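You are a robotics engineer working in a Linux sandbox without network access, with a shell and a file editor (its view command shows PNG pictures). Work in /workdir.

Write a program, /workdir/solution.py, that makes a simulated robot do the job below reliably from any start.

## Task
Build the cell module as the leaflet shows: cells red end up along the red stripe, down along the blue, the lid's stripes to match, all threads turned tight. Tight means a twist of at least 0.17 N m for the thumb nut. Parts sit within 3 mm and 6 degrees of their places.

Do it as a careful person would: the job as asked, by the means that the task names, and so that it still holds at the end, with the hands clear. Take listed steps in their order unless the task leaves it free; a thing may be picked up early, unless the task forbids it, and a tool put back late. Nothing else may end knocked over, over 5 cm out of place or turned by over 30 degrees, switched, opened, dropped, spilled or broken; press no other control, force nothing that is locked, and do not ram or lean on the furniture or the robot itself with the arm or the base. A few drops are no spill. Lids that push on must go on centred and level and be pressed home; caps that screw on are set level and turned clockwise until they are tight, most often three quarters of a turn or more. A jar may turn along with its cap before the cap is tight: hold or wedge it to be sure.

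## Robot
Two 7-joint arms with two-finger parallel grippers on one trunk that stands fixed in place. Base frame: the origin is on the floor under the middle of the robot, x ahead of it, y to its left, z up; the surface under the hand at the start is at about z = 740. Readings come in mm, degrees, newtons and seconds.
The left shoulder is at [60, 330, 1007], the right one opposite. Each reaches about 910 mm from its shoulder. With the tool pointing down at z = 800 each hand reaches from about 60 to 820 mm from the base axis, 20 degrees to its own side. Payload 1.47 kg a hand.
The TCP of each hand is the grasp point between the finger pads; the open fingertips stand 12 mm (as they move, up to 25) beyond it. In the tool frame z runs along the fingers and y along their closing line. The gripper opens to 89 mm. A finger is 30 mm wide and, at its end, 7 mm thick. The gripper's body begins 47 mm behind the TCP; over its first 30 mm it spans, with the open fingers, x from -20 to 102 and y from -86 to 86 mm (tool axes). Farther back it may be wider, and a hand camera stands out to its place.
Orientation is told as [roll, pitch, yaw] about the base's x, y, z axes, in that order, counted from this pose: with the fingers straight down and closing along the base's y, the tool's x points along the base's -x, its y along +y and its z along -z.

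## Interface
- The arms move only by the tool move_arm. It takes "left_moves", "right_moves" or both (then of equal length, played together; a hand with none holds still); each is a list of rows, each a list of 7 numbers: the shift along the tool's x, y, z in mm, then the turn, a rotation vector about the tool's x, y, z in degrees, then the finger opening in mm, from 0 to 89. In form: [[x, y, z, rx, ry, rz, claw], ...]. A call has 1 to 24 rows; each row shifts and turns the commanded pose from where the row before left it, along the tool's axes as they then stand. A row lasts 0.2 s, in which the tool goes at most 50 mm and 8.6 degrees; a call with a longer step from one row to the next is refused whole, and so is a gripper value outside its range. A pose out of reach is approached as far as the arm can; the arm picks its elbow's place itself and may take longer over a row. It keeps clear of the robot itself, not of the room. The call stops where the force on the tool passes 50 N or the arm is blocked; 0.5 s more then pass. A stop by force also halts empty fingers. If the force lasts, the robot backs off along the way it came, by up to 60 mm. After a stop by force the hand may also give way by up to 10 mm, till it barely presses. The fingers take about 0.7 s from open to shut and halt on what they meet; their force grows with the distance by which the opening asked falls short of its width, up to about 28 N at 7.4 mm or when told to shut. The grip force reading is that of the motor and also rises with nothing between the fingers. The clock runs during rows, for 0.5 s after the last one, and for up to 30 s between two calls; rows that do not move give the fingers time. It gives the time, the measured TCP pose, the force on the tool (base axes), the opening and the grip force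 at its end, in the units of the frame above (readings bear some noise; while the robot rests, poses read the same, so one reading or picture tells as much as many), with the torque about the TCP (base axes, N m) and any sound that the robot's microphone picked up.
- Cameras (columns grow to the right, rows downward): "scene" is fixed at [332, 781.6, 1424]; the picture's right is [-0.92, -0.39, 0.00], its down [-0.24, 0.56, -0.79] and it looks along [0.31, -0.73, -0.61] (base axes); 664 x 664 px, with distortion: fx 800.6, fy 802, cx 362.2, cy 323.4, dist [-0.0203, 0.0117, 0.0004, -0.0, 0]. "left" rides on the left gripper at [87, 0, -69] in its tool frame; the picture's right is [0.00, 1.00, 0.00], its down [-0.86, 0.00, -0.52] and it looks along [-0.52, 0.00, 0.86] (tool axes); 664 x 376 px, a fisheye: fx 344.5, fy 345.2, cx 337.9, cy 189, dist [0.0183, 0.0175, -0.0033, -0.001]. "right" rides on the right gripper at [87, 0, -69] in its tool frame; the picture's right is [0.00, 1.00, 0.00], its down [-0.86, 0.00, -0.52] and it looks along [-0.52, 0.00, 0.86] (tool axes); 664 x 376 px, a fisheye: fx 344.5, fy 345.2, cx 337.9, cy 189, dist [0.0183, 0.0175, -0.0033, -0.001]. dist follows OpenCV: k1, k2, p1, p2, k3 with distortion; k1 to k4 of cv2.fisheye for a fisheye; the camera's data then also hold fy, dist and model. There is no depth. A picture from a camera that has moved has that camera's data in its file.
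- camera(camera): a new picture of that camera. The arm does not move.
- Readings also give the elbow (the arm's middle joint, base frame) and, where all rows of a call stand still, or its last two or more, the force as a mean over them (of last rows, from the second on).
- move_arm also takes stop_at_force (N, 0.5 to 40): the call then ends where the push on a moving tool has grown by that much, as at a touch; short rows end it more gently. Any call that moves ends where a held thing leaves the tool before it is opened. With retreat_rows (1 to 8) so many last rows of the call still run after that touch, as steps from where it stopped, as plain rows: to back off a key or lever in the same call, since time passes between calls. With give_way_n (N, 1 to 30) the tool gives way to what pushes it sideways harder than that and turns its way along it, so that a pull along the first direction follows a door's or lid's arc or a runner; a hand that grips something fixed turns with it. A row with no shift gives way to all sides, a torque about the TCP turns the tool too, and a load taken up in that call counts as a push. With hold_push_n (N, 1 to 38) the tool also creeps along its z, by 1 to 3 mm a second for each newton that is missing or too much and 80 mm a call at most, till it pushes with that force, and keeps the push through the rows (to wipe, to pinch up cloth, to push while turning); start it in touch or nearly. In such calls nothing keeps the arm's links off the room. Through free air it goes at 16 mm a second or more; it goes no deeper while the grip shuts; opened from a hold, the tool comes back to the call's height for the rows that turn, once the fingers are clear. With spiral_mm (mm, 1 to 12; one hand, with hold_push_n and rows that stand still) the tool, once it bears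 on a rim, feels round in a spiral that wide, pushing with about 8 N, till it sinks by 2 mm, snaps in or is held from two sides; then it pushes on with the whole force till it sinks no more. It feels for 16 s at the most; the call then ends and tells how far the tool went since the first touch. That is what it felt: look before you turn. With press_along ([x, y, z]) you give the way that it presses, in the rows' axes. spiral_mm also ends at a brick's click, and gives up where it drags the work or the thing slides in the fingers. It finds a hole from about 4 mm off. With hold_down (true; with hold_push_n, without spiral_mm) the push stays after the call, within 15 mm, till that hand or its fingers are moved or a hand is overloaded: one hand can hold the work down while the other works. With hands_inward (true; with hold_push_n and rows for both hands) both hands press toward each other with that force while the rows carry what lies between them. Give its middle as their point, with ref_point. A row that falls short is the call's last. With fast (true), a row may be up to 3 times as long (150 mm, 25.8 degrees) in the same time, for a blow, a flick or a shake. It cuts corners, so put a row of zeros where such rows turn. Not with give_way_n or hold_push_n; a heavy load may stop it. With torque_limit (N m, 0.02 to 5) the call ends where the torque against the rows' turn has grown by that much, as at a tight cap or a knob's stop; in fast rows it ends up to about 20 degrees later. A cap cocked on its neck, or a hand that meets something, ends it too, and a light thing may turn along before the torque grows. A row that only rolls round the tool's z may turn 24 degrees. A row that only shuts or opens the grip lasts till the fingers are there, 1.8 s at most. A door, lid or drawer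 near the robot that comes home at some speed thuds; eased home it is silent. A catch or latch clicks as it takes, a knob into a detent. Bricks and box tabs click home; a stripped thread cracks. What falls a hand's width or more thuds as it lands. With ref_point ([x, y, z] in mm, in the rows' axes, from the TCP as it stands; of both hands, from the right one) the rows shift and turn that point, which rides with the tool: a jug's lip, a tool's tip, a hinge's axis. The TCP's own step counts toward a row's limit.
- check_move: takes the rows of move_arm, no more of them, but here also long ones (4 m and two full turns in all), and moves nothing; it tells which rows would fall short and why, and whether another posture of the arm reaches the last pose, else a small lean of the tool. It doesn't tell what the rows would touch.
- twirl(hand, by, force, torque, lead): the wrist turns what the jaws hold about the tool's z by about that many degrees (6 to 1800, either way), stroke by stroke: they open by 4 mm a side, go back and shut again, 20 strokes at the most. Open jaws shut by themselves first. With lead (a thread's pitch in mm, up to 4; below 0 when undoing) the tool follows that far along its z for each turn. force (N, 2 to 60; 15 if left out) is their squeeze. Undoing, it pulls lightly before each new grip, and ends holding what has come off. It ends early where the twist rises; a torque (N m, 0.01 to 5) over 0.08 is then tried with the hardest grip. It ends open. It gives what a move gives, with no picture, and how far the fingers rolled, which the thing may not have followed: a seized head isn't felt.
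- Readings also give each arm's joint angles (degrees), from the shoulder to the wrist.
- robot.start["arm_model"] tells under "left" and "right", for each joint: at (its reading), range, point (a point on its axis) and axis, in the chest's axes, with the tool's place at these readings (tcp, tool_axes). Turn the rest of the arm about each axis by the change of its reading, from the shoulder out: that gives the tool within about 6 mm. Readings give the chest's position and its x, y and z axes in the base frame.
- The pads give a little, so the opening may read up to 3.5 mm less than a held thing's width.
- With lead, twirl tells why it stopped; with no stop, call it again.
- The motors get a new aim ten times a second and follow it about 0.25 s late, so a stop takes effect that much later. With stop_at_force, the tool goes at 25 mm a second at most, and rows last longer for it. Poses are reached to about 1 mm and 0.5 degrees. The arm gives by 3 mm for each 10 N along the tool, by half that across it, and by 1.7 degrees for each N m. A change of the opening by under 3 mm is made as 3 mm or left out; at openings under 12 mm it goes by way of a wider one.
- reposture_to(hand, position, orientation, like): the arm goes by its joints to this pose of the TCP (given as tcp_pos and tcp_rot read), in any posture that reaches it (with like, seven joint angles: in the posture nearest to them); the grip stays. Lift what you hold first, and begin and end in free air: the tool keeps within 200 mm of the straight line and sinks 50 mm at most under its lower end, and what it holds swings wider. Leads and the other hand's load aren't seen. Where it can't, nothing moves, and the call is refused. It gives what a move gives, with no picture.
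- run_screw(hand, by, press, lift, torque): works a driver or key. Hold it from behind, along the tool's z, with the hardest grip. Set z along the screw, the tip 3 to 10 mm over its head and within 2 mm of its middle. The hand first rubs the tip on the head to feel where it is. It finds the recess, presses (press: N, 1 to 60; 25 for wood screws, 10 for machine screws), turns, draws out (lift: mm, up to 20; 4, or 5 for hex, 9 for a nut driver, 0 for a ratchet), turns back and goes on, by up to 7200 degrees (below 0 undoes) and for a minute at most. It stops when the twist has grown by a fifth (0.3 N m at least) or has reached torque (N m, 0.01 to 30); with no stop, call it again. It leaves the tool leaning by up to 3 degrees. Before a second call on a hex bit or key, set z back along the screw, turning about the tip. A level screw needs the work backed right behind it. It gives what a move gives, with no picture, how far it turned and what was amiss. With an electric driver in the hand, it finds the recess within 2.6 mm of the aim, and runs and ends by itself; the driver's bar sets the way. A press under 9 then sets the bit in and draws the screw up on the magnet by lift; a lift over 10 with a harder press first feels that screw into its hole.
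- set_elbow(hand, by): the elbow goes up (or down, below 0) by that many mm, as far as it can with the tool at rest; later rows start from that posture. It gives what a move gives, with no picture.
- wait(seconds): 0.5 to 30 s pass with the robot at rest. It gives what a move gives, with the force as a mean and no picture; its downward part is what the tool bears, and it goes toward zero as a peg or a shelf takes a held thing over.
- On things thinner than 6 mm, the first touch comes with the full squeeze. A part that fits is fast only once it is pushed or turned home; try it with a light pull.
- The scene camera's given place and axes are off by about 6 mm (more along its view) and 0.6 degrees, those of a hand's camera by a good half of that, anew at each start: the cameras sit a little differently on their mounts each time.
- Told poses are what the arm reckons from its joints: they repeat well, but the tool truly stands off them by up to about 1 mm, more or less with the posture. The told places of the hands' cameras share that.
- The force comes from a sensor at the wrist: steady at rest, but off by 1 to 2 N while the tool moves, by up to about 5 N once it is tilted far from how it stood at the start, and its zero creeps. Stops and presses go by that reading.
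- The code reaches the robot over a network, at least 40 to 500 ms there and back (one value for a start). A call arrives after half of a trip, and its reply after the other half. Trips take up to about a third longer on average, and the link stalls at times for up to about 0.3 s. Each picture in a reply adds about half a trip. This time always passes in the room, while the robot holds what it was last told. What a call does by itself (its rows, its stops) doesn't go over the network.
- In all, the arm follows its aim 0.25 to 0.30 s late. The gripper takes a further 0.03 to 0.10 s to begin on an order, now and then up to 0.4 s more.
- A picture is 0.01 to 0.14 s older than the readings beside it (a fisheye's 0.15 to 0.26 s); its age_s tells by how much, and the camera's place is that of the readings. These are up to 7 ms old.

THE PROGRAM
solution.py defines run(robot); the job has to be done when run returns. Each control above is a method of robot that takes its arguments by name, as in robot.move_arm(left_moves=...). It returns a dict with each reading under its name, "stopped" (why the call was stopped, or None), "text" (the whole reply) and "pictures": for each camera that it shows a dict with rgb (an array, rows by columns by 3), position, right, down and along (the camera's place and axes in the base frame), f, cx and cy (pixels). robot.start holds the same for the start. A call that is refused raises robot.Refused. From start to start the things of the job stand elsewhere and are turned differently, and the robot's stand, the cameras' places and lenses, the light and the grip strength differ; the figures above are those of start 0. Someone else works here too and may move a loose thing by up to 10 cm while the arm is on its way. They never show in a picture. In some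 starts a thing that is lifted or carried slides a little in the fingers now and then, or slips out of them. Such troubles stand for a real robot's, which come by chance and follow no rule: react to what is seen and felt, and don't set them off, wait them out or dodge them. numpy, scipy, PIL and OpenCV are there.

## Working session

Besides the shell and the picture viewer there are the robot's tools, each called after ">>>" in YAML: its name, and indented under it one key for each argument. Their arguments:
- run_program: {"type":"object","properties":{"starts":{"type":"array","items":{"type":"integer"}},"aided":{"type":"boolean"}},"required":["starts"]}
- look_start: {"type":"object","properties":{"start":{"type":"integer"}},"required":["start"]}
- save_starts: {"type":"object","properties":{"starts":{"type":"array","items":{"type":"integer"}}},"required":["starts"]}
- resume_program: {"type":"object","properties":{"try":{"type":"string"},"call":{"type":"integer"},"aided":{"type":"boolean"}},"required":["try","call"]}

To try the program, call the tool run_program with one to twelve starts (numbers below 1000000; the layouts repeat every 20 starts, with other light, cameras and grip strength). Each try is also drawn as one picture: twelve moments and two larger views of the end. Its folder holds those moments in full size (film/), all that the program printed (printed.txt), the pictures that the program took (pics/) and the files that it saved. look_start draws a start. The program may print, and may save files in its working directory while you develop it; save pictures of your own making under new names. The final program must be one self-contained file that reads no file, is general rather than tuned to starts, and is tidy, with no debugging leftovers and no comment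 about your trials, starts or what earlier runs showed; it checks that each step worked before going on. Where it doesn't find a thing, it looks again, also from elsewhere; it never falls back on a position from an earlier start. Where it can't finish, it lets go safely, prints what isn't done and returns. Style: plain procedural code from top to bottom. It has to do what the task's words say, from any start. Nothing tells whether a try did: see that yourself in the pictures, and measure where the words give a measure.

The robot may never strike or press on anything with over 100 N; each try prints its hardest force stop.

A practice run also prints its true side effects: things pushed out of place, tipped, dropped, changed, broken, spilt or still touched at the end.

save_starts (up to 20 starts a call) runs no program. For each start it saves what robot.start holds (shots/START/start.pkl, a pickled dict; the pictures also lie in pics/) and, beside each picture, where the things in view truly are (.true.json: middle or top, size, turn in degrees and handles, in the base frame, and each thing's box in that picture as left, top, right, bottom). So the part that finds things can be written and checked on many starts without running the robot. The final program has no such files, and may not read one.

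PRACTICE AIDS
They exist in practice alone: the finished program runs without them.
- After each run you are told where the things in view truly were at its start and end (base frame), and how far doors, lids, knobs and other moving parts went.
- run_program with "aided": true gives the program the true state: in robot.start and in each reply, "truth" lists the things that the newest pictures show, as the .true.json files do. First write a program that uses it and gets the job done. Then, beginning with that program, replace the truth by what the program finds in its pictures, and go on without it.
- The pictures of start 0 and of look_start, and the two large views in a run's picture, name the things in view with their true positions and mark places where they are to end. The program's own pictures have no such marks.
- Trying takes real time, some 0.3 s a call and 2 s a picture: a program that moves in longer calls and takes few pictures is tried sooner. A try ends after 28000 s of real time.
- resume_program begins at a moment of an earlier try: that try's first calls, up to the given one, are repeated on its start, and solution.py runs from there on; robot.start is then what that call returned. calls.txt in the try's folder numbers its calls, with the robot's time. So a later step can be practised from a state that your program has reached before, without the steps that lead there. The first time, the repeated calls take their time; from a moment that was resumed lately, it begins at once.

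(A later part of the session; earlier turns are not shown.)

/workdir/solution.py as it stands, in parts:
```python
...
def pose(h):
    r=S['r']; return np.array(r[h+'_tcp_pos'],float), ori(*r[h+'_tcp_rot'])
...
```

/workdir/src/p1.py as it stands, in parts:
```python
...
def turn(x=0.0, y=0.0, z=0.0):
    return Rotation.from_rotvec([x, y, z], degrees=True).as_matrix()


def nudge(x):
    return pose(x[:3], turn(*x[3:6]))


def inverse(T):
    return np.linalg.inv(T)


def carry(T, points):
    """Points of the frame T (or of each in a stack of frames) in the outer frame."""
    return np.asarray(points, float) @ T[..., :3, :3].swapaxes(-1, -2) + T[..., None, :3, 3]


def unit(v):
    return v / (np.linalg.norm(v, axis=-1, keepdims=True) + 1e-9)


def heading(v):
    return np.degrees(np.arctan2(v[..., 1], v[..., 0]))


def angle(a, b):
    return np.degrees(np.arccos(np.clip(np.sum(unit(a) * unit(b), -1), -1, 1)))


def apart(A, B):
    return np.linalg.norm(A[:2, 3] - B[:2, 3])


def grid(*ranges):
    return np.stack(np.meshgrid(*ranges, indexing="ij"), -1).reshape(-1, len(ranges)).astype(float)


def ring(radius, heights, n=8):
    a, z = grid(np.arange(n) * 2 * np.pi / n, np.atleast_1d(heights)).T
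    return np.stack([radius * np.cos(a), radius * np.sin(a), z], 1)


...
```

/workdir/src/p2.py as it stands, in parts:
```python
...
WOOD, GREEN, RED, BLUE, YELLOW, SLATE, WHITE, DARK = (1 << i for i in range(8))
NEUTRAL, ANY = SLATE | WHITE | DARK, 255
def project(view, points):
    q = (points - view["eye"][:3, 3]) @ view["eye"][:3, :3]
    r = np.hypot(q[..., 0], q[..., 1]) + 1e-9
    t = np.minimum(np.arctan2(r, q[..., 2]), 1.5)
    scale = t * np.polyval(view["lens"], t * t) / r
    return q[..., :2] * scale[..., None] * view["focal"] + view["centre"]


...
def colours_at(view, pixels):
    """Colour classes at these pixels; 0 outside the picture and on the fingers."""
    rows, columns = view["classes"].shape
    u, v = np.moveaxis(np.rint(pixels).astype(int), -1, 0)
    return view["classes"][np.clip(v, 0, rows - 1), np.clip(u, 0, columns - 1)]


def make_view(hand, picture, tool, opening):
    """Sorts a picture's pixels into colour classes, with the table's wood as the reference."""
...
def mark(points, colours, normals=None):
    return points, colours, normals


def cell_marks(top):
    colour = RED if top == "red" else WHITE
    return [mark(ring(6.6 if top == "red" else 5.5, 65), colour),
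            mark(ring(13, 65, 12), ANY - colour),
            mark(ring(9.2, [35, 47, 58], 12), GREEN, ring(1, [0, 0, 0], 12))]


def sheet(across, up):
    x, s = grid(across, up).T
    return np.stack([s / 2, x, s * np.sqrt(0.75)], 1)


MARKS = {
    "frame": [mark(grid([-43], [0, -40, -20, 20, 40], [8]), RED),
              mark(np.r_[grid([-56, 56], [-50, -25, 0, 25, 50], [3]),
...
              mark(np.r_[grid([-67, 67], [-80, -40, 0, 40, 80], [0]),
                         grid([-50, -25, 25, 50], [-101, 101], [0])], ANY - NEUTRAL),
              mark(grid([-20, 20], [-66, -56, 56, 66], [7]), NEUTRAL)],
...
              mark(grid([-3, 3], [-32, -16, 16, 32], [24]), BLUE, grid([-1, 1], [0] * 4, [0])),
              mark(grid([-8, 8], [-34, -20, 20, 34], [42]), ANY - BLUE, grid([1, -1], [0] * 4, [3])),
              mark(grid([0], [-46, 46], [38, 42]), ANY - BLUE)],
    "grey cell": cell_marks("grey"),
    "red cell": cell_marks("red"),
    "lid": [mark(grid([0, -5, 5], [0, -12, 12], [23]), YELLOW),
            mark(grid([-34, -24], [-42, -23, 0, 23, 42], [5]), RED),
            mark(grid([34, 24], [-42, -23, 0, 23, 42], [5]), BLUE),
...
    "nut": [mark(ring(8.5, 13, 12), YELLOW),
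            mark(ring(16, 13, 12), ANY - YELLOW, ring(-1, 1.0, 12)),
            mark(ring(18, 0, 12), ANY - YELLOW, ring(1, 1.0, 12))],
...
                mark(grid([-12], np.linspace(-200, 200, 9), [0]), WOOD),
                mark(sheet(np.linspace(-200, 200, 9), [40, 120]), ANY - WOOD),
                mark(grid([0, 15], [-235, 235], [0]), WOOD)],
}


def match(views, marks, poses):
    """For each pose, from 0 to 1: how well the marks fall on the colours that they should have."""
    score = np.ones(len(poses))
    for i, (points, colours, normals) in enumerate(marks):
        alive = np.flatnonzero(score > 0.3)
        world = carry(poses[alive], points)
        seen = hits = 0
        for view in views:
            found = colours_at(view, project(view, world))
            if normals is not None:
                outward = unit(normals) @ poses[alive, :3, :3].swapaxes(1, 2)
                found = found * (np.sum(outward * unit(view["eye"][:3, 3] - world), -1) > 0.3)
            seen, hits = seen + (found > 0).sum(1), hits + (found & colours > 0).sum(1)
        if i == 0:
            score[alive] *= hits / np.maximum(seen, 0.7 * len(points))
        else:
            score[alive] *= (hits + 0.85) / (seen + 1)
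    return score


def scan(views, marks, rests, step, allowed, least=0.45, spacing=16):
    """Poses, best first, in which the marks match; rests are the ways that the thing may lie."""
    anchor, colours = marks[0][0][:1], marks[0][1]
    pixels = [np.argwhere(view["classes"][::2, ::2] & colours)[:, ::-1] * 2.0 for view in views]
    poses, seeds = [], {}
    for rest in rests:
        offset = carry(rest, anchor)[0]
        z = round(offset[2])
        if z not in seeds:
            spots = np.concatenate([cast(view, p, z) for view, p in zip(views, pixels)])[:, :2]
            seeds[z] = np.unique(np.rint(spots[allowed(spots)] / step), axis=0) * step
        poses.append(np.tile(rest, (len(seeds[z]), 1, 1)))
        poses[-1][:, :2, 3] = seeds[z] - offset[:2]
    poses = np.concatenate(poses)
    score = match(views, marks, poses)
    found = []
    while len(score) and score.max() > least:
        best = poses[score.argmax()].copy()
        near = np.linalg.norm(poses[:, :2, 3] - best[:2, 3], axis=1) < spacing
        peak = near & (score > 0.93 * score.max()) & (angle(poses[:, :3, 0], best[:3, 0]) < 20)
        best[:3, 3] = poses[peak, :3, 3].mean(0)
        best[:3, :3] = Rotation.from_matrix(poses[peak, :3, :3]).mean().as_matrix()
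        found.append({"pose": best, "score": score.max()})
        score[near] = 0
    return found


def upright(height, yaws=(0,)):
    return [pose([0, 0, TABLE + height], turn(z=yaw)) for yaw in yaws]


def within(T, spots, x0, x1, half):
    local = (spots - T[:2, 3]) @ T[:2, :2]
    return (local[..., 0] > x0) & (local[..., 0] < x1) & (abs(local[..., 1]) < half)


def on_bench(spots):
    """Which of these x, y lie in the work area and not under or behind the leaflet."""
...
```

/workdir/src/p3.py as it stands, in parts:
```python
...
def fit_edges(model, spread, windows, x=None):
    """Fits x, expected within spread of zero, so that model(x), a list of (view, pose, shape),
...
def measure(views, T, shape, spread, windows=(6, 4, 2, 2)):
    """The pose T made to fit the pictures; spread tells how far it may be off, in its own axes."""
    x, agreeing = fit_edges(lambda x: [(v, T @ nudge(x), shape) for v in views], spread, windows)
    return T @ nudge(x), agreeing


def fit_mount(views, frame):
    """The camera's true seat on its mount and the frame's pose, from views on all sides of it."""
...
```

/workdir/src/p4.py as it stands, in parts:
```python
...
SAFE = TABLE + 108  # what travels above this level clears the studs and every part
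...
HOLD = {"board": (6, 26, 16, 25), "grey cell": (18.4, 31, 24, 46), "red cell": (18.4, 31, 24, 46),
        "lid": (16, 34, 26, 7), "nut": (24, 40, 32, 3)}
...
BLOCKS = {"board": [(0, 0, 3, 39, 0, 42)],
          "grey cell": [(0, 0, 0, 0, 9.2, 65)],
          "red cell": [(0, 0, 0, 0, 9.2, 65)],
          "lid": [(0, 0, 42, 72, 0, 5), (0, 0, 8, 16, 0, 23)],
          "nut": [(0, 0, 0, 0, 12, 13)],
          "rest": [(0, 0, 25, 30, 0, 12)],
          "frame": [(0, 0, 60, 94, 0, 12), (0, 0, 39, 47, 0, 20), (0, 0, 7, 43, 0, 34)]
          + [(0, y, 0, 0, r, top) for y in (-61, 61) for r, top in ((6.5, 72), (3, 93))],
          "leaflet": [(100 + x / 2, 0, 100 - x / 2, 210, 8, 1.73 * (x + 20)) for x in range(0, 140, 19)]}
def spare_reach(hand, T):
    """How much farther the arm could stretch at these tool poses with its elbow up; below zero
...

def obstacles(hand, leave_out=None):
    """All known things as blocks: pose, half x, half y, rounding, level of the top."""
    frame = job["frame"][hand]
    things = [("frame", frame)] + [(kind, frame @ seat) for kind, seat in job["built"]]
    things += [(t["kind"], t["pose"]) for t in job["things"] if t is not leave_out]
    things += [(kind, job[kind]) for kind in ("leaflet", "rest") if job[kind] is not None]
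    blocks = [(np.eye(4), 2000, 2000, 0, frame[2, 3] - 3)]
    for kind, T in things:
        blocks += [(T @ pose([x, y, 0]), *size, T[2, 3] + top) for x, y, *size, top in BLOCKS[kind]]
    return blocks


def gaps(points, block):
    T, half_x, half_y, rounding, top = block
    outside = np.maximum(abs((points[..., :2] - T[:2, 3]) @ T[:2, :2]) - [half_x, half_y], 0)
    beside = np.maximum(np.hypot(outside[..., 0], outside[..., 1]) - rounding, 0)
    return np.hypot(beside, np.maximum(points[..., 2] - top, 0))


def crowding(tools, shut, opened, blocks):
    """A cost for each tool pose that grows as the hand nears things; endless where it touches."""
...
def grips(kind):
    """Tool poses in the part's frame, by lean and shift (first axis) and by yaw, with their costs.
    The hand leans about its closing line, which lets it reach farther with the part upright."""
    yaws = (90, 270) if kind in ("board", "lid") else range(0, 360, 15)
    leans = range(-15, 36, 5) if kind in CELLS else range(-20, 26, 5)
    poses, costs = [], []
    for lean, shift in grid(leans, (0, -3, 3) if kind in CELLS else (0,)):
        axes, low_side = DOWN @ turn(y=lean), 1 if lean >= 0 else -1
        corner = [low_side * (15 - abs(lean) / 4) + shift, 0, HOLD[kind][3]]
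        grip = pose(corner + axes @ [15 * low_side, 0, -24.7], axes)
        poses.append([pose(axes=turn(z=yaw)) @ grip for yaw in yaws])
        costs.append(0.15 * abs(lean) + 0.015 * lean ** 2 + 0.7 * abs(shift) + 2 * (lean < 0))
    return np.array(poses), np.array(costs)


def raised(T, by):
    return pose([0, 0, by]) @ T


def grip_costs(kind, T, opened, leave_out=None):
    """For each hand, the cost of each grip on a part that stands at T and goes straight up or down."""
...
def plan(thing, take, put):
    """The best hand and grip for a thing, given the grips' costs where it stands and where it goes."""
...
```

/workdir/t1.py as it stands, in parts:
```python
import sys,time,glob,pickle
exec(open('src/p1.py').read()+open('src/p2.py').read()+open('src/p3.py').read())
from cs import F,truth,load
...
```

```bash
cd /workdir && python3 - <<'E'
s=open('src/p4.py').read()
s=s.replace("(0, 0, 39, 47, 0, 20), (0, 0, 7, 43, 0, 34)]\n","(0, 0, 39, 47, 0, 20)]\n          + [(0, y, 7, 6, 0, 34) for y in (-38, 38)]\n")
s=s.replace("0.15 * abs(lean) + 0.015","0.35 * abs(lean) + 0.012")
open('src/p4.py','w').write(s)
s=open('src/p2.py').read()
a=s.index("def cell_marks("); b=s.index("def match(")
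s=s[:a]+'''def sheet(across, up):
    x, s = grid(across, up).T
    return np.stack([s / 2, x, s * np.sqrt(0.75)], 1)


WRAP = mark(ring(9.2, [38, 48, 58], 12), GREEN, ring(1, [0, 0, 0], 12))
# points on each thing and the colours that they have; a point with a normal counts if it faces the eye
MARKS = {
    "frame": [mark(grid([-43], [0, -40, -20, 20, 40], [8]), RED),
              mark(np.r_[grid([-56, 56], [-50, -25, 0, 25, 50], [3]),
                         grid([-50, -35, 35, 50], [-89, 89], [3])], NEUTRAL),
              mark(grid([-20, 20], [-66, -56, 56, 66], [7]), NEUTRAL)],
    "leaflet": [mark(sheet([0, -200, -130, -65, 65, 130, 200], [14]), NEUTRAL),
                mark(sheet(np.linspace(-200, 200, 9), [40, 120]), ANY - WOOD)],
    "board": [mark(grid([0], [0, -7, 7, -3.5, 3.5], [41.5]), NEUTRAL),
              mark(grid([0], [-36, -28, -20, 20, 28, 36], [33]), BLUE),
              mark(grid([-3, 3], [-32, -16, 16, 32], [24]), BLUE, grid([-1, 1], [0] * 4, [0]))],
    "grey cell": [mark(ring(5.2, 65), WHITE), WRAP],
    "red cell": [mark(ring(6, 65), RED), WRAP],
    "lid": [mark(grid([0, -5, 5], [0, -12, 12], [23]), YELLOW),
            mark(grid([-34, -24], [-42, -23, 0, 23, 42], [5]), RED),
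            mark(grid([34, 24], [-42, -23, 0, 23, 42], [5]), BLUE),
            mark(grid([-35, -20, 20, 35], [-66, -52, 52, 66], [5]), NEUTRAL)],
    "nut": [mark(ring(8.5, 13, 12), YELLOW)],
}
# points beside each thing while it stands free
AROUND = {
    "frame": [mark(np.r_[grid([-67, 67], [-80, -40, 0, 40, 80], [0]),
                         grid([-50, -25, 25, 50], [-101, 101], [0])], ANY - NEUTRAL)],
    "leaflet": [mark(grid([-12], np.linspace(-200, 200, 9), [0]), WOOD),
                mark(grid([0, 15], [-235, 235], [0]), WOOD)],
    "board": [mark(grid([-7, 7], [-34, -20, 20, 34], [42]), ANY - BLUE, grid([1, -1], [0] * 4, [3])),
              mark(grid([0], [-45, 45], [38, 42]), ANY - BLUE)],
    "grey cell": [mark(ring(12, 65, 12), ANY - WHITE)],
    "red cell": [mark(ring(12, 65, 12), ANY - RED)],
    "lid": [],
    "nut": [mark(ring(16, 13, 12), ANY - YELLOW, ring(-1, 1.0, 12)),
            mark(ring(18, 0, 12), ANY - YELLOW, ring(1, 1.0, 12))],
}


'''+s[b:]
s=s.replace("def scan(views, marks, rests, step, allowed, least=0.45, spacing=16):\n    \"\"\"Poses, best first, in which the marks match; rests are the ways that the thing may lie.\"\"\"\n",
"def scan(views, kind, rests, step, allowed, spacing):\n    \"\"\"Things of this kind, best first; rests are the ways in which one may lie.\"\"\"\n    marks = MARKS[kind] + AROUND[kind]\n")
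s=s.replace("score.max() > least","score.max() > 0.5").replace('found.append({"pose": best, "score": score.max()})','found.append({"kind": kind, "pose": best, "score": score.max()})')
s+='''# kind: ways to lie, step of the search, least distance between two
SEARCH = {"lid": (upright(0, range(0, 360, 4)), 3, 60), "board": (upright(5, range(0, 180, 3)), 1.5, 50),
          "red cell": (upright(3), 1.5, 16), "grey cell": (upright(3), 1.5, 16), "nut": (upright(0), 1.5, 20)}


def loose_place(kind, spots):
    """Which of these x, y a loose part may have: on the bench, off the frame and off the lid."""
    frame = job["frame"][job["hand"]]
    good = on_bench(spots) & ~within(frame, spots, -58, 58, 92)
    good &= np.linalg.norm(spots - frame[:2, 3], axis=-1) < 600
    for lid in known("lid") if kind != "lid" else ():
        good &= ~within(lid["pose"], spots, -46, 46, 76)
    return good


def known(kind):
    return [thing for thing in job["things"] if thing["kind"] == kind]


def steepness(view, thing):
    top = carry(thing["pose"], MARKS[thing["kind"]][0][0]).mean(0)
    return angle(view["eye"][:3, 3] - top, np.array([0, 0, 1]))


def gone(view, thing):
    """Whether the picture clearly shows the thing's place without the thing."""
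    points, colours, _ = MARKS[thing["kind"]][0]
    found = colours_at(view, project(view, carry(thing["pose"], points)))
    return steepness(view, thing) < 50 and found.all() and np.mean(found & colours > 0) < 0.3


def take_stock(view):
    """Brings the list of loose parts up to date with a picture."""
    for kind, (rests, step, spacing) in SEARCH.items():
        found = scan([view], kind, rests, step, lambda spots: loose_place(kind, spots), spacing)
        found = [thing for thing in found if steepness(view, thing) < 56]
        job["things"] = found + [
            old for old in job["things"] if old["kind"] != kind
            or not (gone(view, old) or any(apart(old["pose"], new["pose"]) < spacing for new in found))]
    job["things"] = [t for t in job["things"] if loose_place(t["kind"], t["pose"][:2, 3])]


'''
open('src/p2.py','w').write(s)
E
cat > src/p5.py <<'E'
# ---------------------------------------------------------------- moving

class Setback(Exception):
    """A step did not go as it should."""


def tool_pose(hand):
    reading = job["reading"]
    axes = Rotation.from_euler("xyz", reading[hand + "_tcp_rot"], degrees=True).as_matrix()
    return pose(reading[hand + "_tcp_pos"], axes @ DOWN)


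def width(hand):
    return job["reading"][hand + "_gripper_width"]


def picture(hand):
    shot = job["robot"].camera(camera=hand)["pictures"][hand]
    return make_view(hand, shot, tool_pose(hand), width(hand))


def play(hand, poses, still=2, **options):
    """Runs the tool through the poses and lets it come to rest. Gives why it was stopped, or None."""
    rows, here = [], tool_pose(hand)
    for T in poses:
        step, here = inverse(here) @ T, T
        rows.append([*step[:3, 3], *Rotation.from_matrix(step[:3, :3]).as_rotvec(degrees=True)])
    rows = [[*map(float, row), float(job["opening"][hand])] for row in rows + [[0] * 6] * still]
    for i in range(0, len(rows), 24):
        job["reading"] = job["robot"].move_arm(**{hand + "_moves": rows[i:i + 24]}, **options)
        if job["reading"]["stopped"]:
            break
    return job["reading"]["stopped"]


def set_fingers(hand, opening):
    job["opening"][hand] = opening
    play(hand, [], still=3)


def way(hand, start, end):
    """Poses along the straight line, turning the way round that keeps the wrist off its stop."""
    ends = []
    for T in (start, end):
        tilt = angle(T[:3, 2], DOWN[2]) * unit(np.cross(DOWN[2], T[:3, 2]))
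        yaw = heading((turn(*-tilt) @ T[:3, :3] @ DOWN)[:, 0])
        bearing = heading(T[:3, 3] - 246.8 * T[:3, 2] - [60, 330 * SIDE[hand], 0])
        ends.append(np.r_[T[:3, 3], tilt, bearing + (yaw - bearing) % 360])
    change = ends[1] - ends[0]
    if angle(start[:3, 0], end[:3, 0]) < 10:
        change[6] = (change[6] + 180) % 360 - 180
    n = int(max(np.linalg.norm(change[:3]) / 42, (np.linalg.norm(change[3:6]) + abs(change[6])) / 8)) + 1
    steps = ends[0] + np.arange(1, n + 1)[:, None] / n * change
    return [pose(s[:3], turn(*s[3:6]) @ turn(z=s[6]) @ DOWN) for s in steps]


def off_by(hand, goal):
    """How far the tool is from the goal; a degree counts as a millimetre."""
    step = inverse(tool_pose(hand)) @ goal
    return max(np.linalg.norm(step[:3, 3]), np.degrees(Rotation.from_matrix(step[:3, :3]).magnitude()))


def follow(hand, poses, **options):
    stopped = play(hand, poses, **options)
    if stopped:
        raise Setback(f"the {hand} hand was stopped: {stopped}")
    if off_by(hand, poses[-1]) > 6:
        raise Setback(f"the {hand} hand fell short")


def move(hand, goal, **options):
    follow(hand, way(hand, tool_pose(hand), goal), **options)


def settle(hand, goal):
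    for _ in range(2):
        if off_by(hand, goal) > 0.5:
            move(hand, goal)


def travel(hand, goal):
    """A move through free air that bends toward the robot where the leaflet is in the way."""
    if hand != job["hand"]:
        park(job["hand"])
        job["hand"] = hand
    here = tool_pose(hand)
    poses = way(hand, here, goal)
    for back in (60, 120, 180):
        spots = carry(np.array(poses[:-1] or poses), np.r_[ring(90, 30), ring(110, -60)])
        if min(gaps(spots, block).min() for block in blocks_of("leaflet", job["leaflet"])) > 0:
            break
        middle = pose([-back, 0, 0]) @ way(hand, here, goal)[len(way(hand, here, goal)) // 2]
        poses = way(hand, here, middle) + way(hand, middle, goal)
    follow(hand, poses)


def park_pose(hand):
    return pose([450, 450 * SIDE[hand], 1040], turn(z=-90 * SIDE[hand]) @ DOWN)


def elbow_up(hand):
    job["reading"] = job["robot"].reposture_to(
        hand=hand, position=park_pose(hand)[:3, 3].tolist(), orientation=[0, 0, -90 * SIDE[hand]],
        like=[-10, -10, 0, 125, 0, 60, 80])


def park(hand):
    job["opening"][hand] = 89
    travel(hand, park_pose(hand))
    if abs(job["reading"][hand + "_joint angles"][2]) > 25:
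        elbow_up(hand)


def lookout(hand, spot, distance, yaw, lean=0):
    """A pose that looks at the spot, tilted as little as the arm's reach allows; or None."""
    outward = unit((spot - [60, 330 * SIDE[hand], 0]) * [1, 1, 0])
    for tilt in range(0, 40, 4):
        axes = turn(*tilt * np.cross(outward, [0, 0, 1])) @ turn(z=heading(outward) + yaw) @ DOWN
        T = pose(spot, axes @ turn(y=lean)) @ pose([30, 0, -distance])
        if spare_reach(hand, T) > 15 and T[2, 3] > SAFE + 20 and crowding(T[None], 0, 89, obstacles(hand)) < 1:
            return T
    return None


E
cat > src/p6.py <<'E'
# ---------------------------------------------------------------- getting to know the bench

def survey():
    """Looks over the bench with both hands and finds the leaflet and the frame."""
    views = []
    for hand in HANDS:
        elbow_up(hand)
    for spots in ([(560, 400), (560, 130)], [(450, 250), (450, 0), (640, 250)]):
        for hand in HANDS:
            for x, y in spots:
                travel(hand, pose([x, y * SIDE[hand], 1030], turn(z=-90 * SIDE[hand]) @ DOWN @ turn(y=10)))
                views.append(picture(hand))
        job["leaflet"] = None
        leaflets = scan(views, "leaflet", upright(0, range(-45, 46, 3)), 8, on_bench, 2000)
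        job["leaflet"] = leaflets[0]["pose"] if leaflets else None
        frames = [frame for view in views
                  for frame in scan([view], "frame", upright(0, range(0, 360, 4)), 3, on_bench, 2000)]
        if frames:
            job["frame"] = dict.fromkeys(HANDS, max(frames, key=lambda f: f["score"])["pose"])
            return views
    raise Setback("the cell frame was not found")


def calibrate(hand):
    """Looks at the frame from all sides, which tells where it and the hand's camera truly sit."""
    views, frame = [], job["frame"][hand]
    for yaw, lean in ((45, 0), (135, 15), (225, 0), (315, 15)):
        goal = lookout(hand, frame[:3, 3], 165, yaw, lean)
        if goal is not None:
            travel(hand, goal)
            views.append(picture(hand))
    if len(views) < 3:
        raise Setback(f"the {hand} hand cannot look at the frame")
    job["mount"][hand], job["frame"][hand], agreeing = fit_mount(views, frame)
    if agreeing < 90 * len(views):
        raise Setback(f"the {hand} camera does not show the frame clearly")
    return views


def look(hand):
    view = picture(hand)
    take_stock(view)
    return view


def missing(kind):
    return len(free_seats(kind)) - len(known(kind))


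def search(kind, spots=()):
    """Looks at the given spots and then over the whole bench, until no part of this kind is missing."""
    spots = [np.r_[spot[:2], TABLE] for spot in spots]
    raster = grid([380, 580, 780], [-440, -220, 0, 220, 440], [TABLE])
    spots += sorted(raster, key=lambda s: (s[1] * SIDE[job["hand"]] < 0, -s[1] * SIDE[job["hand"]]))
    for yaw, spot in [(yaw, spot) for yaw in (110, 250) for spot in spots]:
        if missing(kind) <= 0:
            return
        hand = job["hand"] if spot[1] * SIDE[job["hand"]] > -120 else HANDS[int(spot[1] < 0)]
        goal = lookout(hand, spot, 220, yaw) if on_bench(spot) else None
        if goal is not None:
            job["opening"][hand] = 89
            travel(hand, goal)
            look(hand)


# ---------------------------------------------------------------- taking and placing

SEATS = {"board": [pose([0, 0, 7])], "lid": [pose([0, 0, 72])], "nut": [pose([0, y, 83]) for y in (-61, 61)],
         **{kind: [pose(socket) for socket in SOCKETS[kind]] for kind in CELLS}}
# how far over its seat a part first meets the module, and the push that seats it
ENTRY = {"board": (27, 8), "grey cell": (13, 8), "red cell": (13, 8), "lid": (21, 8), "nut": (10, 3)}


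def free_seats(kind):
    return [seat for seat in SEATS[kind]
            if not any(k == kind and apart(seat, taken) < 1 for k, taken in job["built"])]


def shows(view, kind, T):
    """How well the picture shows a part at the pose T, give or take a little."""
    near = np.array([pose([*shift, 0]) @ T for shift in grid([-1.5, 0, 1.5], [-1.5, 0, 1.5])])
    return match([view], MARKS[kind], near).max()


def holding(hand, kind):
    return job["opening"][hand] == 0 and -3.5 < width(hand) - HOLD[kind][0] < 2


def take(step):
    """Picks the planned thing up. Gives its pose in the tool's frame."""
    hand, grip, kind, T = step["hand"], step["grip"], step["thing"]["kind"], step["thing"]["pose"]
    shut, opened = HOLD[kind][:2]
    job["opening"][hand] = 70
    travel(hand, raised(T @ grip, SAFE - T[2, 3]))
    far = look(hand)
    thing = min(known(kind), key=lambda t: apart(t["pose"], T), default=None)
    if thing is None or apart(thing["pose"], T) > 12 or shows(far, kind, thing["pose"]) < 0.5:
        job["things"] = [t for t in job["things"] if t is not step["thing"]]
        job["last seen"] = [T[:3, 3]]
        raise Setback(f"the {kind} is not where it was")
    found = thing["pose"]
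    if kind == "board" and found[:3, 0] @ T[:3, 0] < 0:
        found = found @ pose(axes=turn(z=180))
    spread = np.array([3, 3, 0.3, 0.01, 0.01, 3 if kind in ("board", "lid") else 0.01])
    T, _ = measure([far], found, kind, spread)
    if not np.isfinite(crowding((T @ grip)[None], shut, opened, obstacles(hand, thing))):
        raise Setback(f"there is no room for the fingers at the {kind}")
    job["opening"][hand] = opened
    move(hand, raised(T @ grip, max(BLOCKS[kind][-1][-1] - HOLD[kind][3], 0) + 35))
    move(hand, T @ grip, stop_at_force=4)
    near = picture(hand)
    spread[2] = 4 if kind in CELLS else 1
    T, agreeing = measure([far, near], T, kind, spread, (14, 8, 4, 2, 2))
    if agreeing < 45 or shows(near, kind, T) < 0.25:
        raise Setback(f"the {kind} is not between the fingers")
    settle(hand, T @ grip)
    held = inverse(tool_pose(hand)) @ T
    set_fingers(hand, 0)
    if not holding(hand, kind):
        raise Setback(f"the fingers did not close on the {kind}")
    job["things"] = [t for t in job["things"] if t is not thing]
    job["rest"] = T if kind == "board" else job["rest"]
    job["load"] = kind
    held[1, 3] = 0 if kind != "lid" else held[1, 3]
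    move(hand, raised(tool_pose(hand), SAFE - T[2, 3]))
    return held


def in_hand(view, kind, held):
    """The pose of the part in the fingers as the picture shows it."""
    shapes = [kind, "cell side"] if kind in CELLS else [kind]
    x, agreeing = fit_edges(lambda x: [(view, view["tool"] @ nudge(x) @ held, s) for s in shapes],
                            [0.5, 0.7, 0.5, 0.2, 0.5, 0.3], (8, 4, 2, 2))
    return nudge(x) @ held


def refresh_frame(view):
    hand = view["hand"]
    job["frame"][hand], _ = measure([view], job["frame"][hand], "frame",
                                    [0.5, 0.5, 0.01, 0.01, 0.01, 0.3], (4, 3, 2, 2))


def height_over(hand, goal):
    return tool_pose(hand)[2, 3] - goal[2, 3]


def lower(hand, goal, entry, push):
    """Lowers the held part until it bears, and feels for the way in if that is too early."""
    move(hand, raised(goal, height_over(hand, goal)))
    move(hand, raised(goal, entry + 4), stop_at_force=5)
    settle(hand, raised(goal, entry + 4))
    play(hand, way(hand, tool_pose(hand), raised(goal, -6)), still=0, stop_at_force=push)
    if height_over(hand, goal) > 3 and entry:
        down = (-tool_pose(hand)[2, :3]).tolist()
        play(hand, [], still=4, hold_push_n=8, spiral_mm=4, press_along=down)
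    return height_over(hand, goal)


def let_go(hand, kind, rise):
    set_fingers(hand, HOLD[kind][2])
    job["load"] = None
    move(hand, raised(tool_pose(hand), 30), stop_at_force=6)
    job["opening"][hand] = 60
    move(hand, raised(tool_pose(hand), rise - 30))


def build_in(step, held, seat):
    hand, kind = step["hand"], step["thing"]["kind"]
    rise = SAFE - TABLE - seat[2, 3] + (12 if kind in ("lid", "nut") else 0)
    travel(hand, raised(job["frame"][hand] @ seat @ step["spin"] @ inverse(held), rise))
    view = picture(hand)
    if not holding(hand, kind):
        raise Setback(f"the {kind} slipped out of the fingers")
    held = in_hand(view, kind, held)
    if kind not in ("lid", "nut"):
        refresh_frame(view)
    short = lower(hand, job["frame"][hand] @ seat @ step["spin"] @ inverse(held), *ENTRY[kind])
    if abs(short) > 3 or not holding(hand, kind):
        raise Setback(f"the {kind} did not go into its place")
    let_go(hand, kind, max(rise, 50))
    view = look(hand)
    if shows(view, kind, job["frame"][hand] @ seat) < 0.4:
        raise Setback(f"the {kind} does not show in its place")
    job["built"].append((kind, seat))
    if kind not in ("lid", "nut"):
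        refresh_frame(view)


def put_aside(step, held, spot):
    hand, kind = step["hand"], step["thing"]["kind"]
    travel(hand, raised(spot @ step["spin"] @ inverse(held), SAFE - spot[2, 3]))
    held = in_hand(picture(hand), kind, held)
    if lower(hand, spot @ step["spin"] @ inverse(held), 0, 2) > 6:
        raise Setback(f"something is in the way of the {kind}")
    let_go(hand, kind, SAFE - spot[2, 3])
    look(hand)


def free_spots(kind):
    """Places on the bench with room all round, those between the hands first."""
    spots = grid(range(380, 600, 20), range(-240, 241, 20), [TABLE])
    room = np.min([gaps(spots - [0, 0, 9], block) for block in obstacles(job["hand"])[1:]], 0)
    cost = np.hypot(spots[:, 0] - 480, spots[:, 1]) + 10 * np.maximum((120 if kind == "lid" else 70) - room, 0)
    frame = job["frame"][job["hand"]]
    return [pose([*spots[i, :2], frame[2, 3]], frame[:3, :3]) for i in np.argsort(cost)[:30:10]]


def bring_one(kind):
    """Brings a part of this kind to the seat that is hardest to reach, or to a place on the way."""
    if missing(kind) > 0:
        search(kind, job.pop("last seen", ()))
    things = known(kind)
    if not things:
        raise Setback(f"no {kind} was found")
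    takes = [grip_costs(kind, t["pose"], HOLD[kind][1], t) for t in things]

    def best_step(put):
        return min((plan(t, take, put) for t, take in zip(things, takes)), key=lambda s: s["cost"])

    seats = free_seats(kind)
    puts = [grip_costs(kind, job["frame"][job["hand"]] @ seat, HOLD[kind][2]) for seat in seats]
    least = [min((grips(kind)[1][:, None] + put[hand]).min() for hand in HANDS) for put in puts]
    i = int(np.argmax(least))
    step = best_step(puts[i])
    if step["cost"] < least[i] + 30 or (step["cost"] < np.inf and (kind == "board" or job["relayed"])):
        build_in(step, take(step), seats[i])
        return
    for spot in free_spots(kind) if kind != "board" else ():
        step = best_step(grip_costs(kind, spot, HOLD[kind][1]))
        if step["cost"] < np.inf:
            put_aside(step, take(step), spot)
            job["relayed"] = True
            return
    raise Setback(f"no hand can bring the {kind} to its place")


def recover():
    hand = job["hand"]
    if job["opening"][hand] == 0:
        set_fingers(hand, min(width(hand) + 8, 89))
    job["load"] = None
    T = tool_pose(hand)
    play(hand, way(hand, T, raised(T, max(SAFE + 40 - T[2, 3], 10))))


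# ---------------------------------------------------------------- tightening

def tighten(seat):
    options = []
    for hand in HANDS:
        for yaw in range(0, 360, 30):
            T = job["frame"][hand] @ seat @ pose([0, 0, 29], turn(z=yaw) @ DOWN)
            spare = min(spare_reach(hand, raised(T, 25)), 40) + 10 * (hand == job["hand"])
            options.append((spare - 0.02 * angle(T[:3, 0], tool_pose(hand)[:3, 0]), hand, T))
    _, hand, T = max(options, key=lambda option: option[0])
    job["opening"][hand] = 40
    travel(hand, raised(T, 25))
    nut, agreeing = measure([picture(hand)], job["frame"][hand] @ seat, "nut", [1, 1, 0.2, 0.01, 0.01, 0.01])
    T[:2, 3] = nut[:2, 3]
    move(hand, T, stop_at_force=4)
    settle(hand, T)
    for _ in range(6):
        job["reading"] = job["robot"].twirl(hand=hand, by=1800, torque=0.25, lead=1.0)
        job["opening"][hand] = width(hand)
        stopped = job["reading"]["stopped"] or ""
        if "torque asked" in stopped:
            break
        here = tool_pose(hand)
        upright_axes = turn(z=heading(-here[:3, 0])) @ DOWN
        settle(hand, pose([*T[:2, 3], max(here[2, 3], T[2, 3] - 6)], upright_axes))
    else:
        raise Setback("the nut did not come tight")
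    move(hand, raised(tool_pose(hand), 35), stop_at_force=6)


# ---------------------------------------------------------------- the job

def run(robot):
    job.clear()
    job.update(robot=robot, reading=robot.start, hand="left", opening=dict.fromkeys(HANDS, 89),
               mount=dict.fromkeys(HANDS, np.eye(4)), wood={}, leaflet=None, rest=None, things=[],
               built=[], load=None, setbacks=0, dice=np.random.default_rng(0))
    views = survey()
    for hand in reversed(HANDS):
        views += calibrate(hand)
    for view in views:
        view["eye"] = view["told"] @ job["mount"][view["hand"]]
        take_stock(view)
    for kind in PARTS:
        while free_seats(kind):
            count = len(job["built"])
            job.update(setbacks=0, relayed=False)
            while len(job["built"]) == count:
                try:
                    bring_one(kind)
                except Setback as setback:
                    print(f"trying again: {setback}")
                    job["setbacks"] += 1
                    recover()
                    if job["setbacks"] > 3:
                        return
            if kind == "nut":
                tighten(job["built"][-1][1])
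    park(job["hand"])
E
python3 - <<'E'
s=open('/workdir/src/p4.py').read()
a=s.index("def obstacles("); b=s.index("def gaps(")
s=s[:a]+'''def blocks_of(kind, T):
    """A thing as blocks: pose, half x, half y, rounding, level of the top."""
    if T is None:
        return []
    return [(T @ pose([x, y, 0]), *size, T[2, 3] + top) for x, y, *size, top in BLOCKS[kind]]


def obstacles(hand, leave_out=None):
    """The bench and all known things on it."""
    frame = job["frame"][hand]
    things = [("frame", frame), ("leaflet", job["leaflet"]), ("rest", job["rest"])]
    things += [(kind, frame @ seat) for kind, seat in job["built"]]
    things += [(t["kind"], t["pose"]) for t in job["things"] if t is not leave_out]
    return [(np.eye(4), 2000, 2000, 0, frame[2, 3] - 3)] + [b for thing in things for b in blocks_of(*thing)]


'''+s[b:]
open('/workdir/src/p4.py','w').write(s)
s=open('/workdir/src/p5.py').read()
s=s.replace('''        if min(gaps(spots, block).min() for block in blocks_of("leaflet", job["leaflet"])) > 0:''','''        if all(gaps(spots, block).all() for block in blocks_of("leaflet", job["leaflet"])):''')
open('/workdir/src/p5.py','w').write(s)
E
cat > src/dev.py <<'E'


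# ================= DEV
import pickle, time, traceback, builtins
np.set_printoptions(suppress=True,linewidth=200,precision=1)
LOG=open('log.txt','w'); D={'n':0,'truth':None,'calls':0}
def L(*a): builtins.print('%5.0f #%d'%(job['reading']['time'],D['calls']),*a,file=LOG,flush=True)
def print(*a): L('PRINT',*a); builtins.print(*a)
def vec(T): return np.r_[T[:3,3],Rotation.from_matrix(T[:3,:3]).as_rotvec(degrees=True)]
def tv(T): return '%s yaw %.0f tilt %.1f'%(T[:3,3],heading(-T[:3,0]),angle(T[:3,2],DOWN[2]))
class Spy:
    def __init__(s,r): s.r=r; s.start=r.start; s.Refused=r.Refused
    def __getattr__(s,n):
        def f(**k):
            D['calls']+=1; o=getattr(s.r,n)(**k)
            if n=='camera':
                h=k['camera']; D['truth']=o.get('truth'); D['n']+=1
                if h in HANDS: pickle.dump({'pic':dict(o['pictures'][h]),'hand':h,'tool':tool_pose(h),'w':width(h),'truth':o.get('truth'),'job':{k:v for k,v in job.items() if k not in('robot','reading','dice')}},open('p%03d.pkl'%D['n'],'wb'))
            elif n!='check_move':
                h=k.get('hand') or ('left' if 'left_moves' in k else 'right'); job['reading']=o
                L('   ',n[:4],h[0],len(k.get(h+'_moves',[])),{a:b for a,b in k.items() if a in('stop_at_force','spiral_mm','by')} or '',tv(tool_pose(h)),'w',width(h),'F',np.array(o[h+'_ft_force']),'j3 %.0f'%o[h+'_joint angles'][2],(o['stopped'] or '')[:70],{a:b for a,b in o.items() if not a.startswith(('left_','right_','chest')) and a not in('time','stopped','text','pictures','truth')} or '')
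                if n=='twirl' or 'spiral_mm' in k: L(o['text'][-400:] if n!='twirl' else o[h+'_wrist_torque'])
            return o
        return f
NAME={'board':'protection board','lid':'contact lid','nut':'thumb nut'}
MID={'board':21,'lid':11.5,'nut':6.5}
def terr(kind,T):
    c=carry(T,[[0,0,MID.get(kind,32.5)]])[0]
    tt=[t for t in D['truth'] or [] if t['name']==NAME.get(kind,'battery cell')]
    if not tt: return ''
    t=min(tt,key=lambda t:np.linalg.norm(c-t['centre'])); return 'err %s tilt %s'%(c-t['centre'],t['tilt'])
def wrap(name,after):
    f=globals()[name]
    def g(*a,**k):
        o=f(*a,**k); after(o,*a,**k); return o
    globals()[name]=g
wrap('fit_mount',lambda o,*a:L('MOUNT',vec(o[0]),vec(o[1]),o[2]))
wrap('measure',lambda o,views,T,shape,*a:L('  measure p%d'%D['n'],shape,vec(o[0]),o[1],terr(shape,o[0]) if shape!='frame' else ''))
wrap('in_hand',lambda o,view,kind,held:L('  in hand p%d'%D['n'],kind,vec(o@inverse(held)),terr(kind,view['tool']@o),'before',terr(kind,view['tool']@held)))
wrap('shows',lambda o,view,kind,T:L('  shows p%d'%D['n'],kind,'%.2f'%o))
wrap('lower',lambda o,*a:L('  LOWER short %.1f'%o))
wrap('look',lambda o,h:L('  look p%d'%D['n'],{k:len(known(k)) for k in PARTS if known(k)}))
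_take=take
def take(step,*a):
    L('TAKE',step['thing']['kind'],step['hand'],step['thing']['pose'][:3,3],'lean %.0f cost %.0f'%(np.degrees(np.arcsin(step['grip'][2,0])),step['cost'])); return _take(step,*a)
_run=run
def run(robot):
    t0=time.process_time()
    try: _run(Spy(robot))
    except Exception: L(traceback.format_exc()); raise
    builtins.print('built',len(job['built']),'cpu %.0f'%(time.process_time()-t0))
E
cat > build.sh <<'E'
#!/bin/bash
cd /workdir; cat src/p[1-6].py > solution.py; for f in "$@"; do cat src/$f.py >> solution.py; done; python3 -c "exec(open('/workdir/solution.py').read().replace(\"open('log.txt','w')\",'None'))" && wc -l solution.py
E
chmod +x build.sh; ./build.sh dev
```

```text
1044 solution.py
```

>>> run_program:
  starts: [103]
  aided: true

```text
start 103: the program crashed; ended at 375 s after 179 calls; force stops 0; side effects: none; picture: runs/009_start103/film.png
truly, at the start (base frame, mm): battery cell middle [413.0, 281.0, 772.0], turned -168.0 degrees; battery cell middle [630.0, 251.0, 778.0], turned -105.0 degrees; battery cell middle [619.0, 212.0, 778.0], turned -105.0 degrees; battery cell middle [449.0, 123.0, 772.0], turned -151.0 degrees; battery cell middle [691.0, 276.0, 778.0], turned -105.0 degrees; battery cell middle [680.0, 237.0, 778.0], turned -105.0 degrees; battery cell middle [670.0, 199.0, 778.0], turned -105.0 degrees; battery cell middle [646.0, -14.0, 772.0], turned 24.0 degrees; protection board middle [383.0, -29.0, 766.0], turned -94.0 degrees; contact lid middle [608.0, -153.0, 752.0], turned -92.0 degrees; thumb nut middle [611.0, -313.0, 746.0], turned -119.0 degrees; thumb nut middle [686.0, -258.0, 746.0], turned 179.0 degrees; board rest middle [383.0, -29.0, 748.0],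 turned -94.0 degrees; cell frame middle [550.0, 30.0, 788.0], turned -90.0 degrees; cell block middle [650.0, 225.0, 751.0], turned -105.0 degrees; module leaflet middle [862.0, -47.0, 873.0], turned -89.0 degrees
truly, at the end (base frame, mm): battery cell middle [522.0, -4.0, 779.0], turned -168.0 degrees; battery cell middle [576.0, 65.0, 779.0], turned 0.0 degrees; battery cell middle [577.0, 42.0, 779.0], turned 97.0 degrees; battery cell middle [455.0, 70.0, 749.0], turned 90.0 degrees; battery cell middle [577.0, -4.0, 779.0], turned -174.0 degrees; battery cell middle [522.0, 20.0, 779.0], turned -165.0 degrees; battery cell middle [577.0, 19.0, 779.0], turned 91.0 degrees; battery cell middle [646.0, -14.0, 772.0], turned 24.0 degrees; protection board middle [550.0, 30.0, 768.0], turned -90.0 degrees; contact lid middle [608.0, -153.0, 752.0], turned -92.0 degrees; thumb nut middle [611.0, -313.0, 746.0], turned -119.0 degrees; thumb nut middle [686.0, -258.0, 746.0], turned 179.0 degrees; cell frame middle [550.0, 31.0, 788.0], turned -90.0 degrees; board rest middle [382.0, -29.0, 748.0], turned -94.0 degrees; cell block middle [648.0, 225.0, 751.0], turned -105.0 degrees; scrap tray middle [490.0, -700.0, 754.0], turned -90.0 degrees
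trying again: the left hand was stopped: stopped in row 24 (left hand): the held thing left the tool; the commanded pose is now the measured one
Traceback (most recent call last):
  File "solution.py", line 1042, in run
    try: _run(Spy(robot))
         ~~~~^^^^^^^^^^^^
  File "solution.py", line 984, in run
    bring_one(kind)
    ~~~~~~~~~^^^^^^
  File "solution.py", line 900, in bring_one
    search(kind, job.pop("last seen", ()))
    ~~~~~~^^^^^^^^^^^^^^^^^^^^^^^^^^^^^^^^
  File "solution.py", line 748, in search
    goal = lookout(hand, spot, 220, yaw) if on_bench(spot) else None
                                            ~~~~~~~~^^^^^^
  File "solution.py", line 251, in on_bench
    good &= ~within(job["leaflet"], spots, -3, 600, 225)
             ~~~~~~^^^^^^^^^^^^^^^^^^^^^^^^^^^^^^^^^^^^^
  File "solution.py", line 243, in within
    local = (spots - T[:2, 3]) @ T[:2, :2]
             ~~~~~~^~~~~~~~~~
ValueError: operands could not be broadcast together with shapes (3,) (2,)
```

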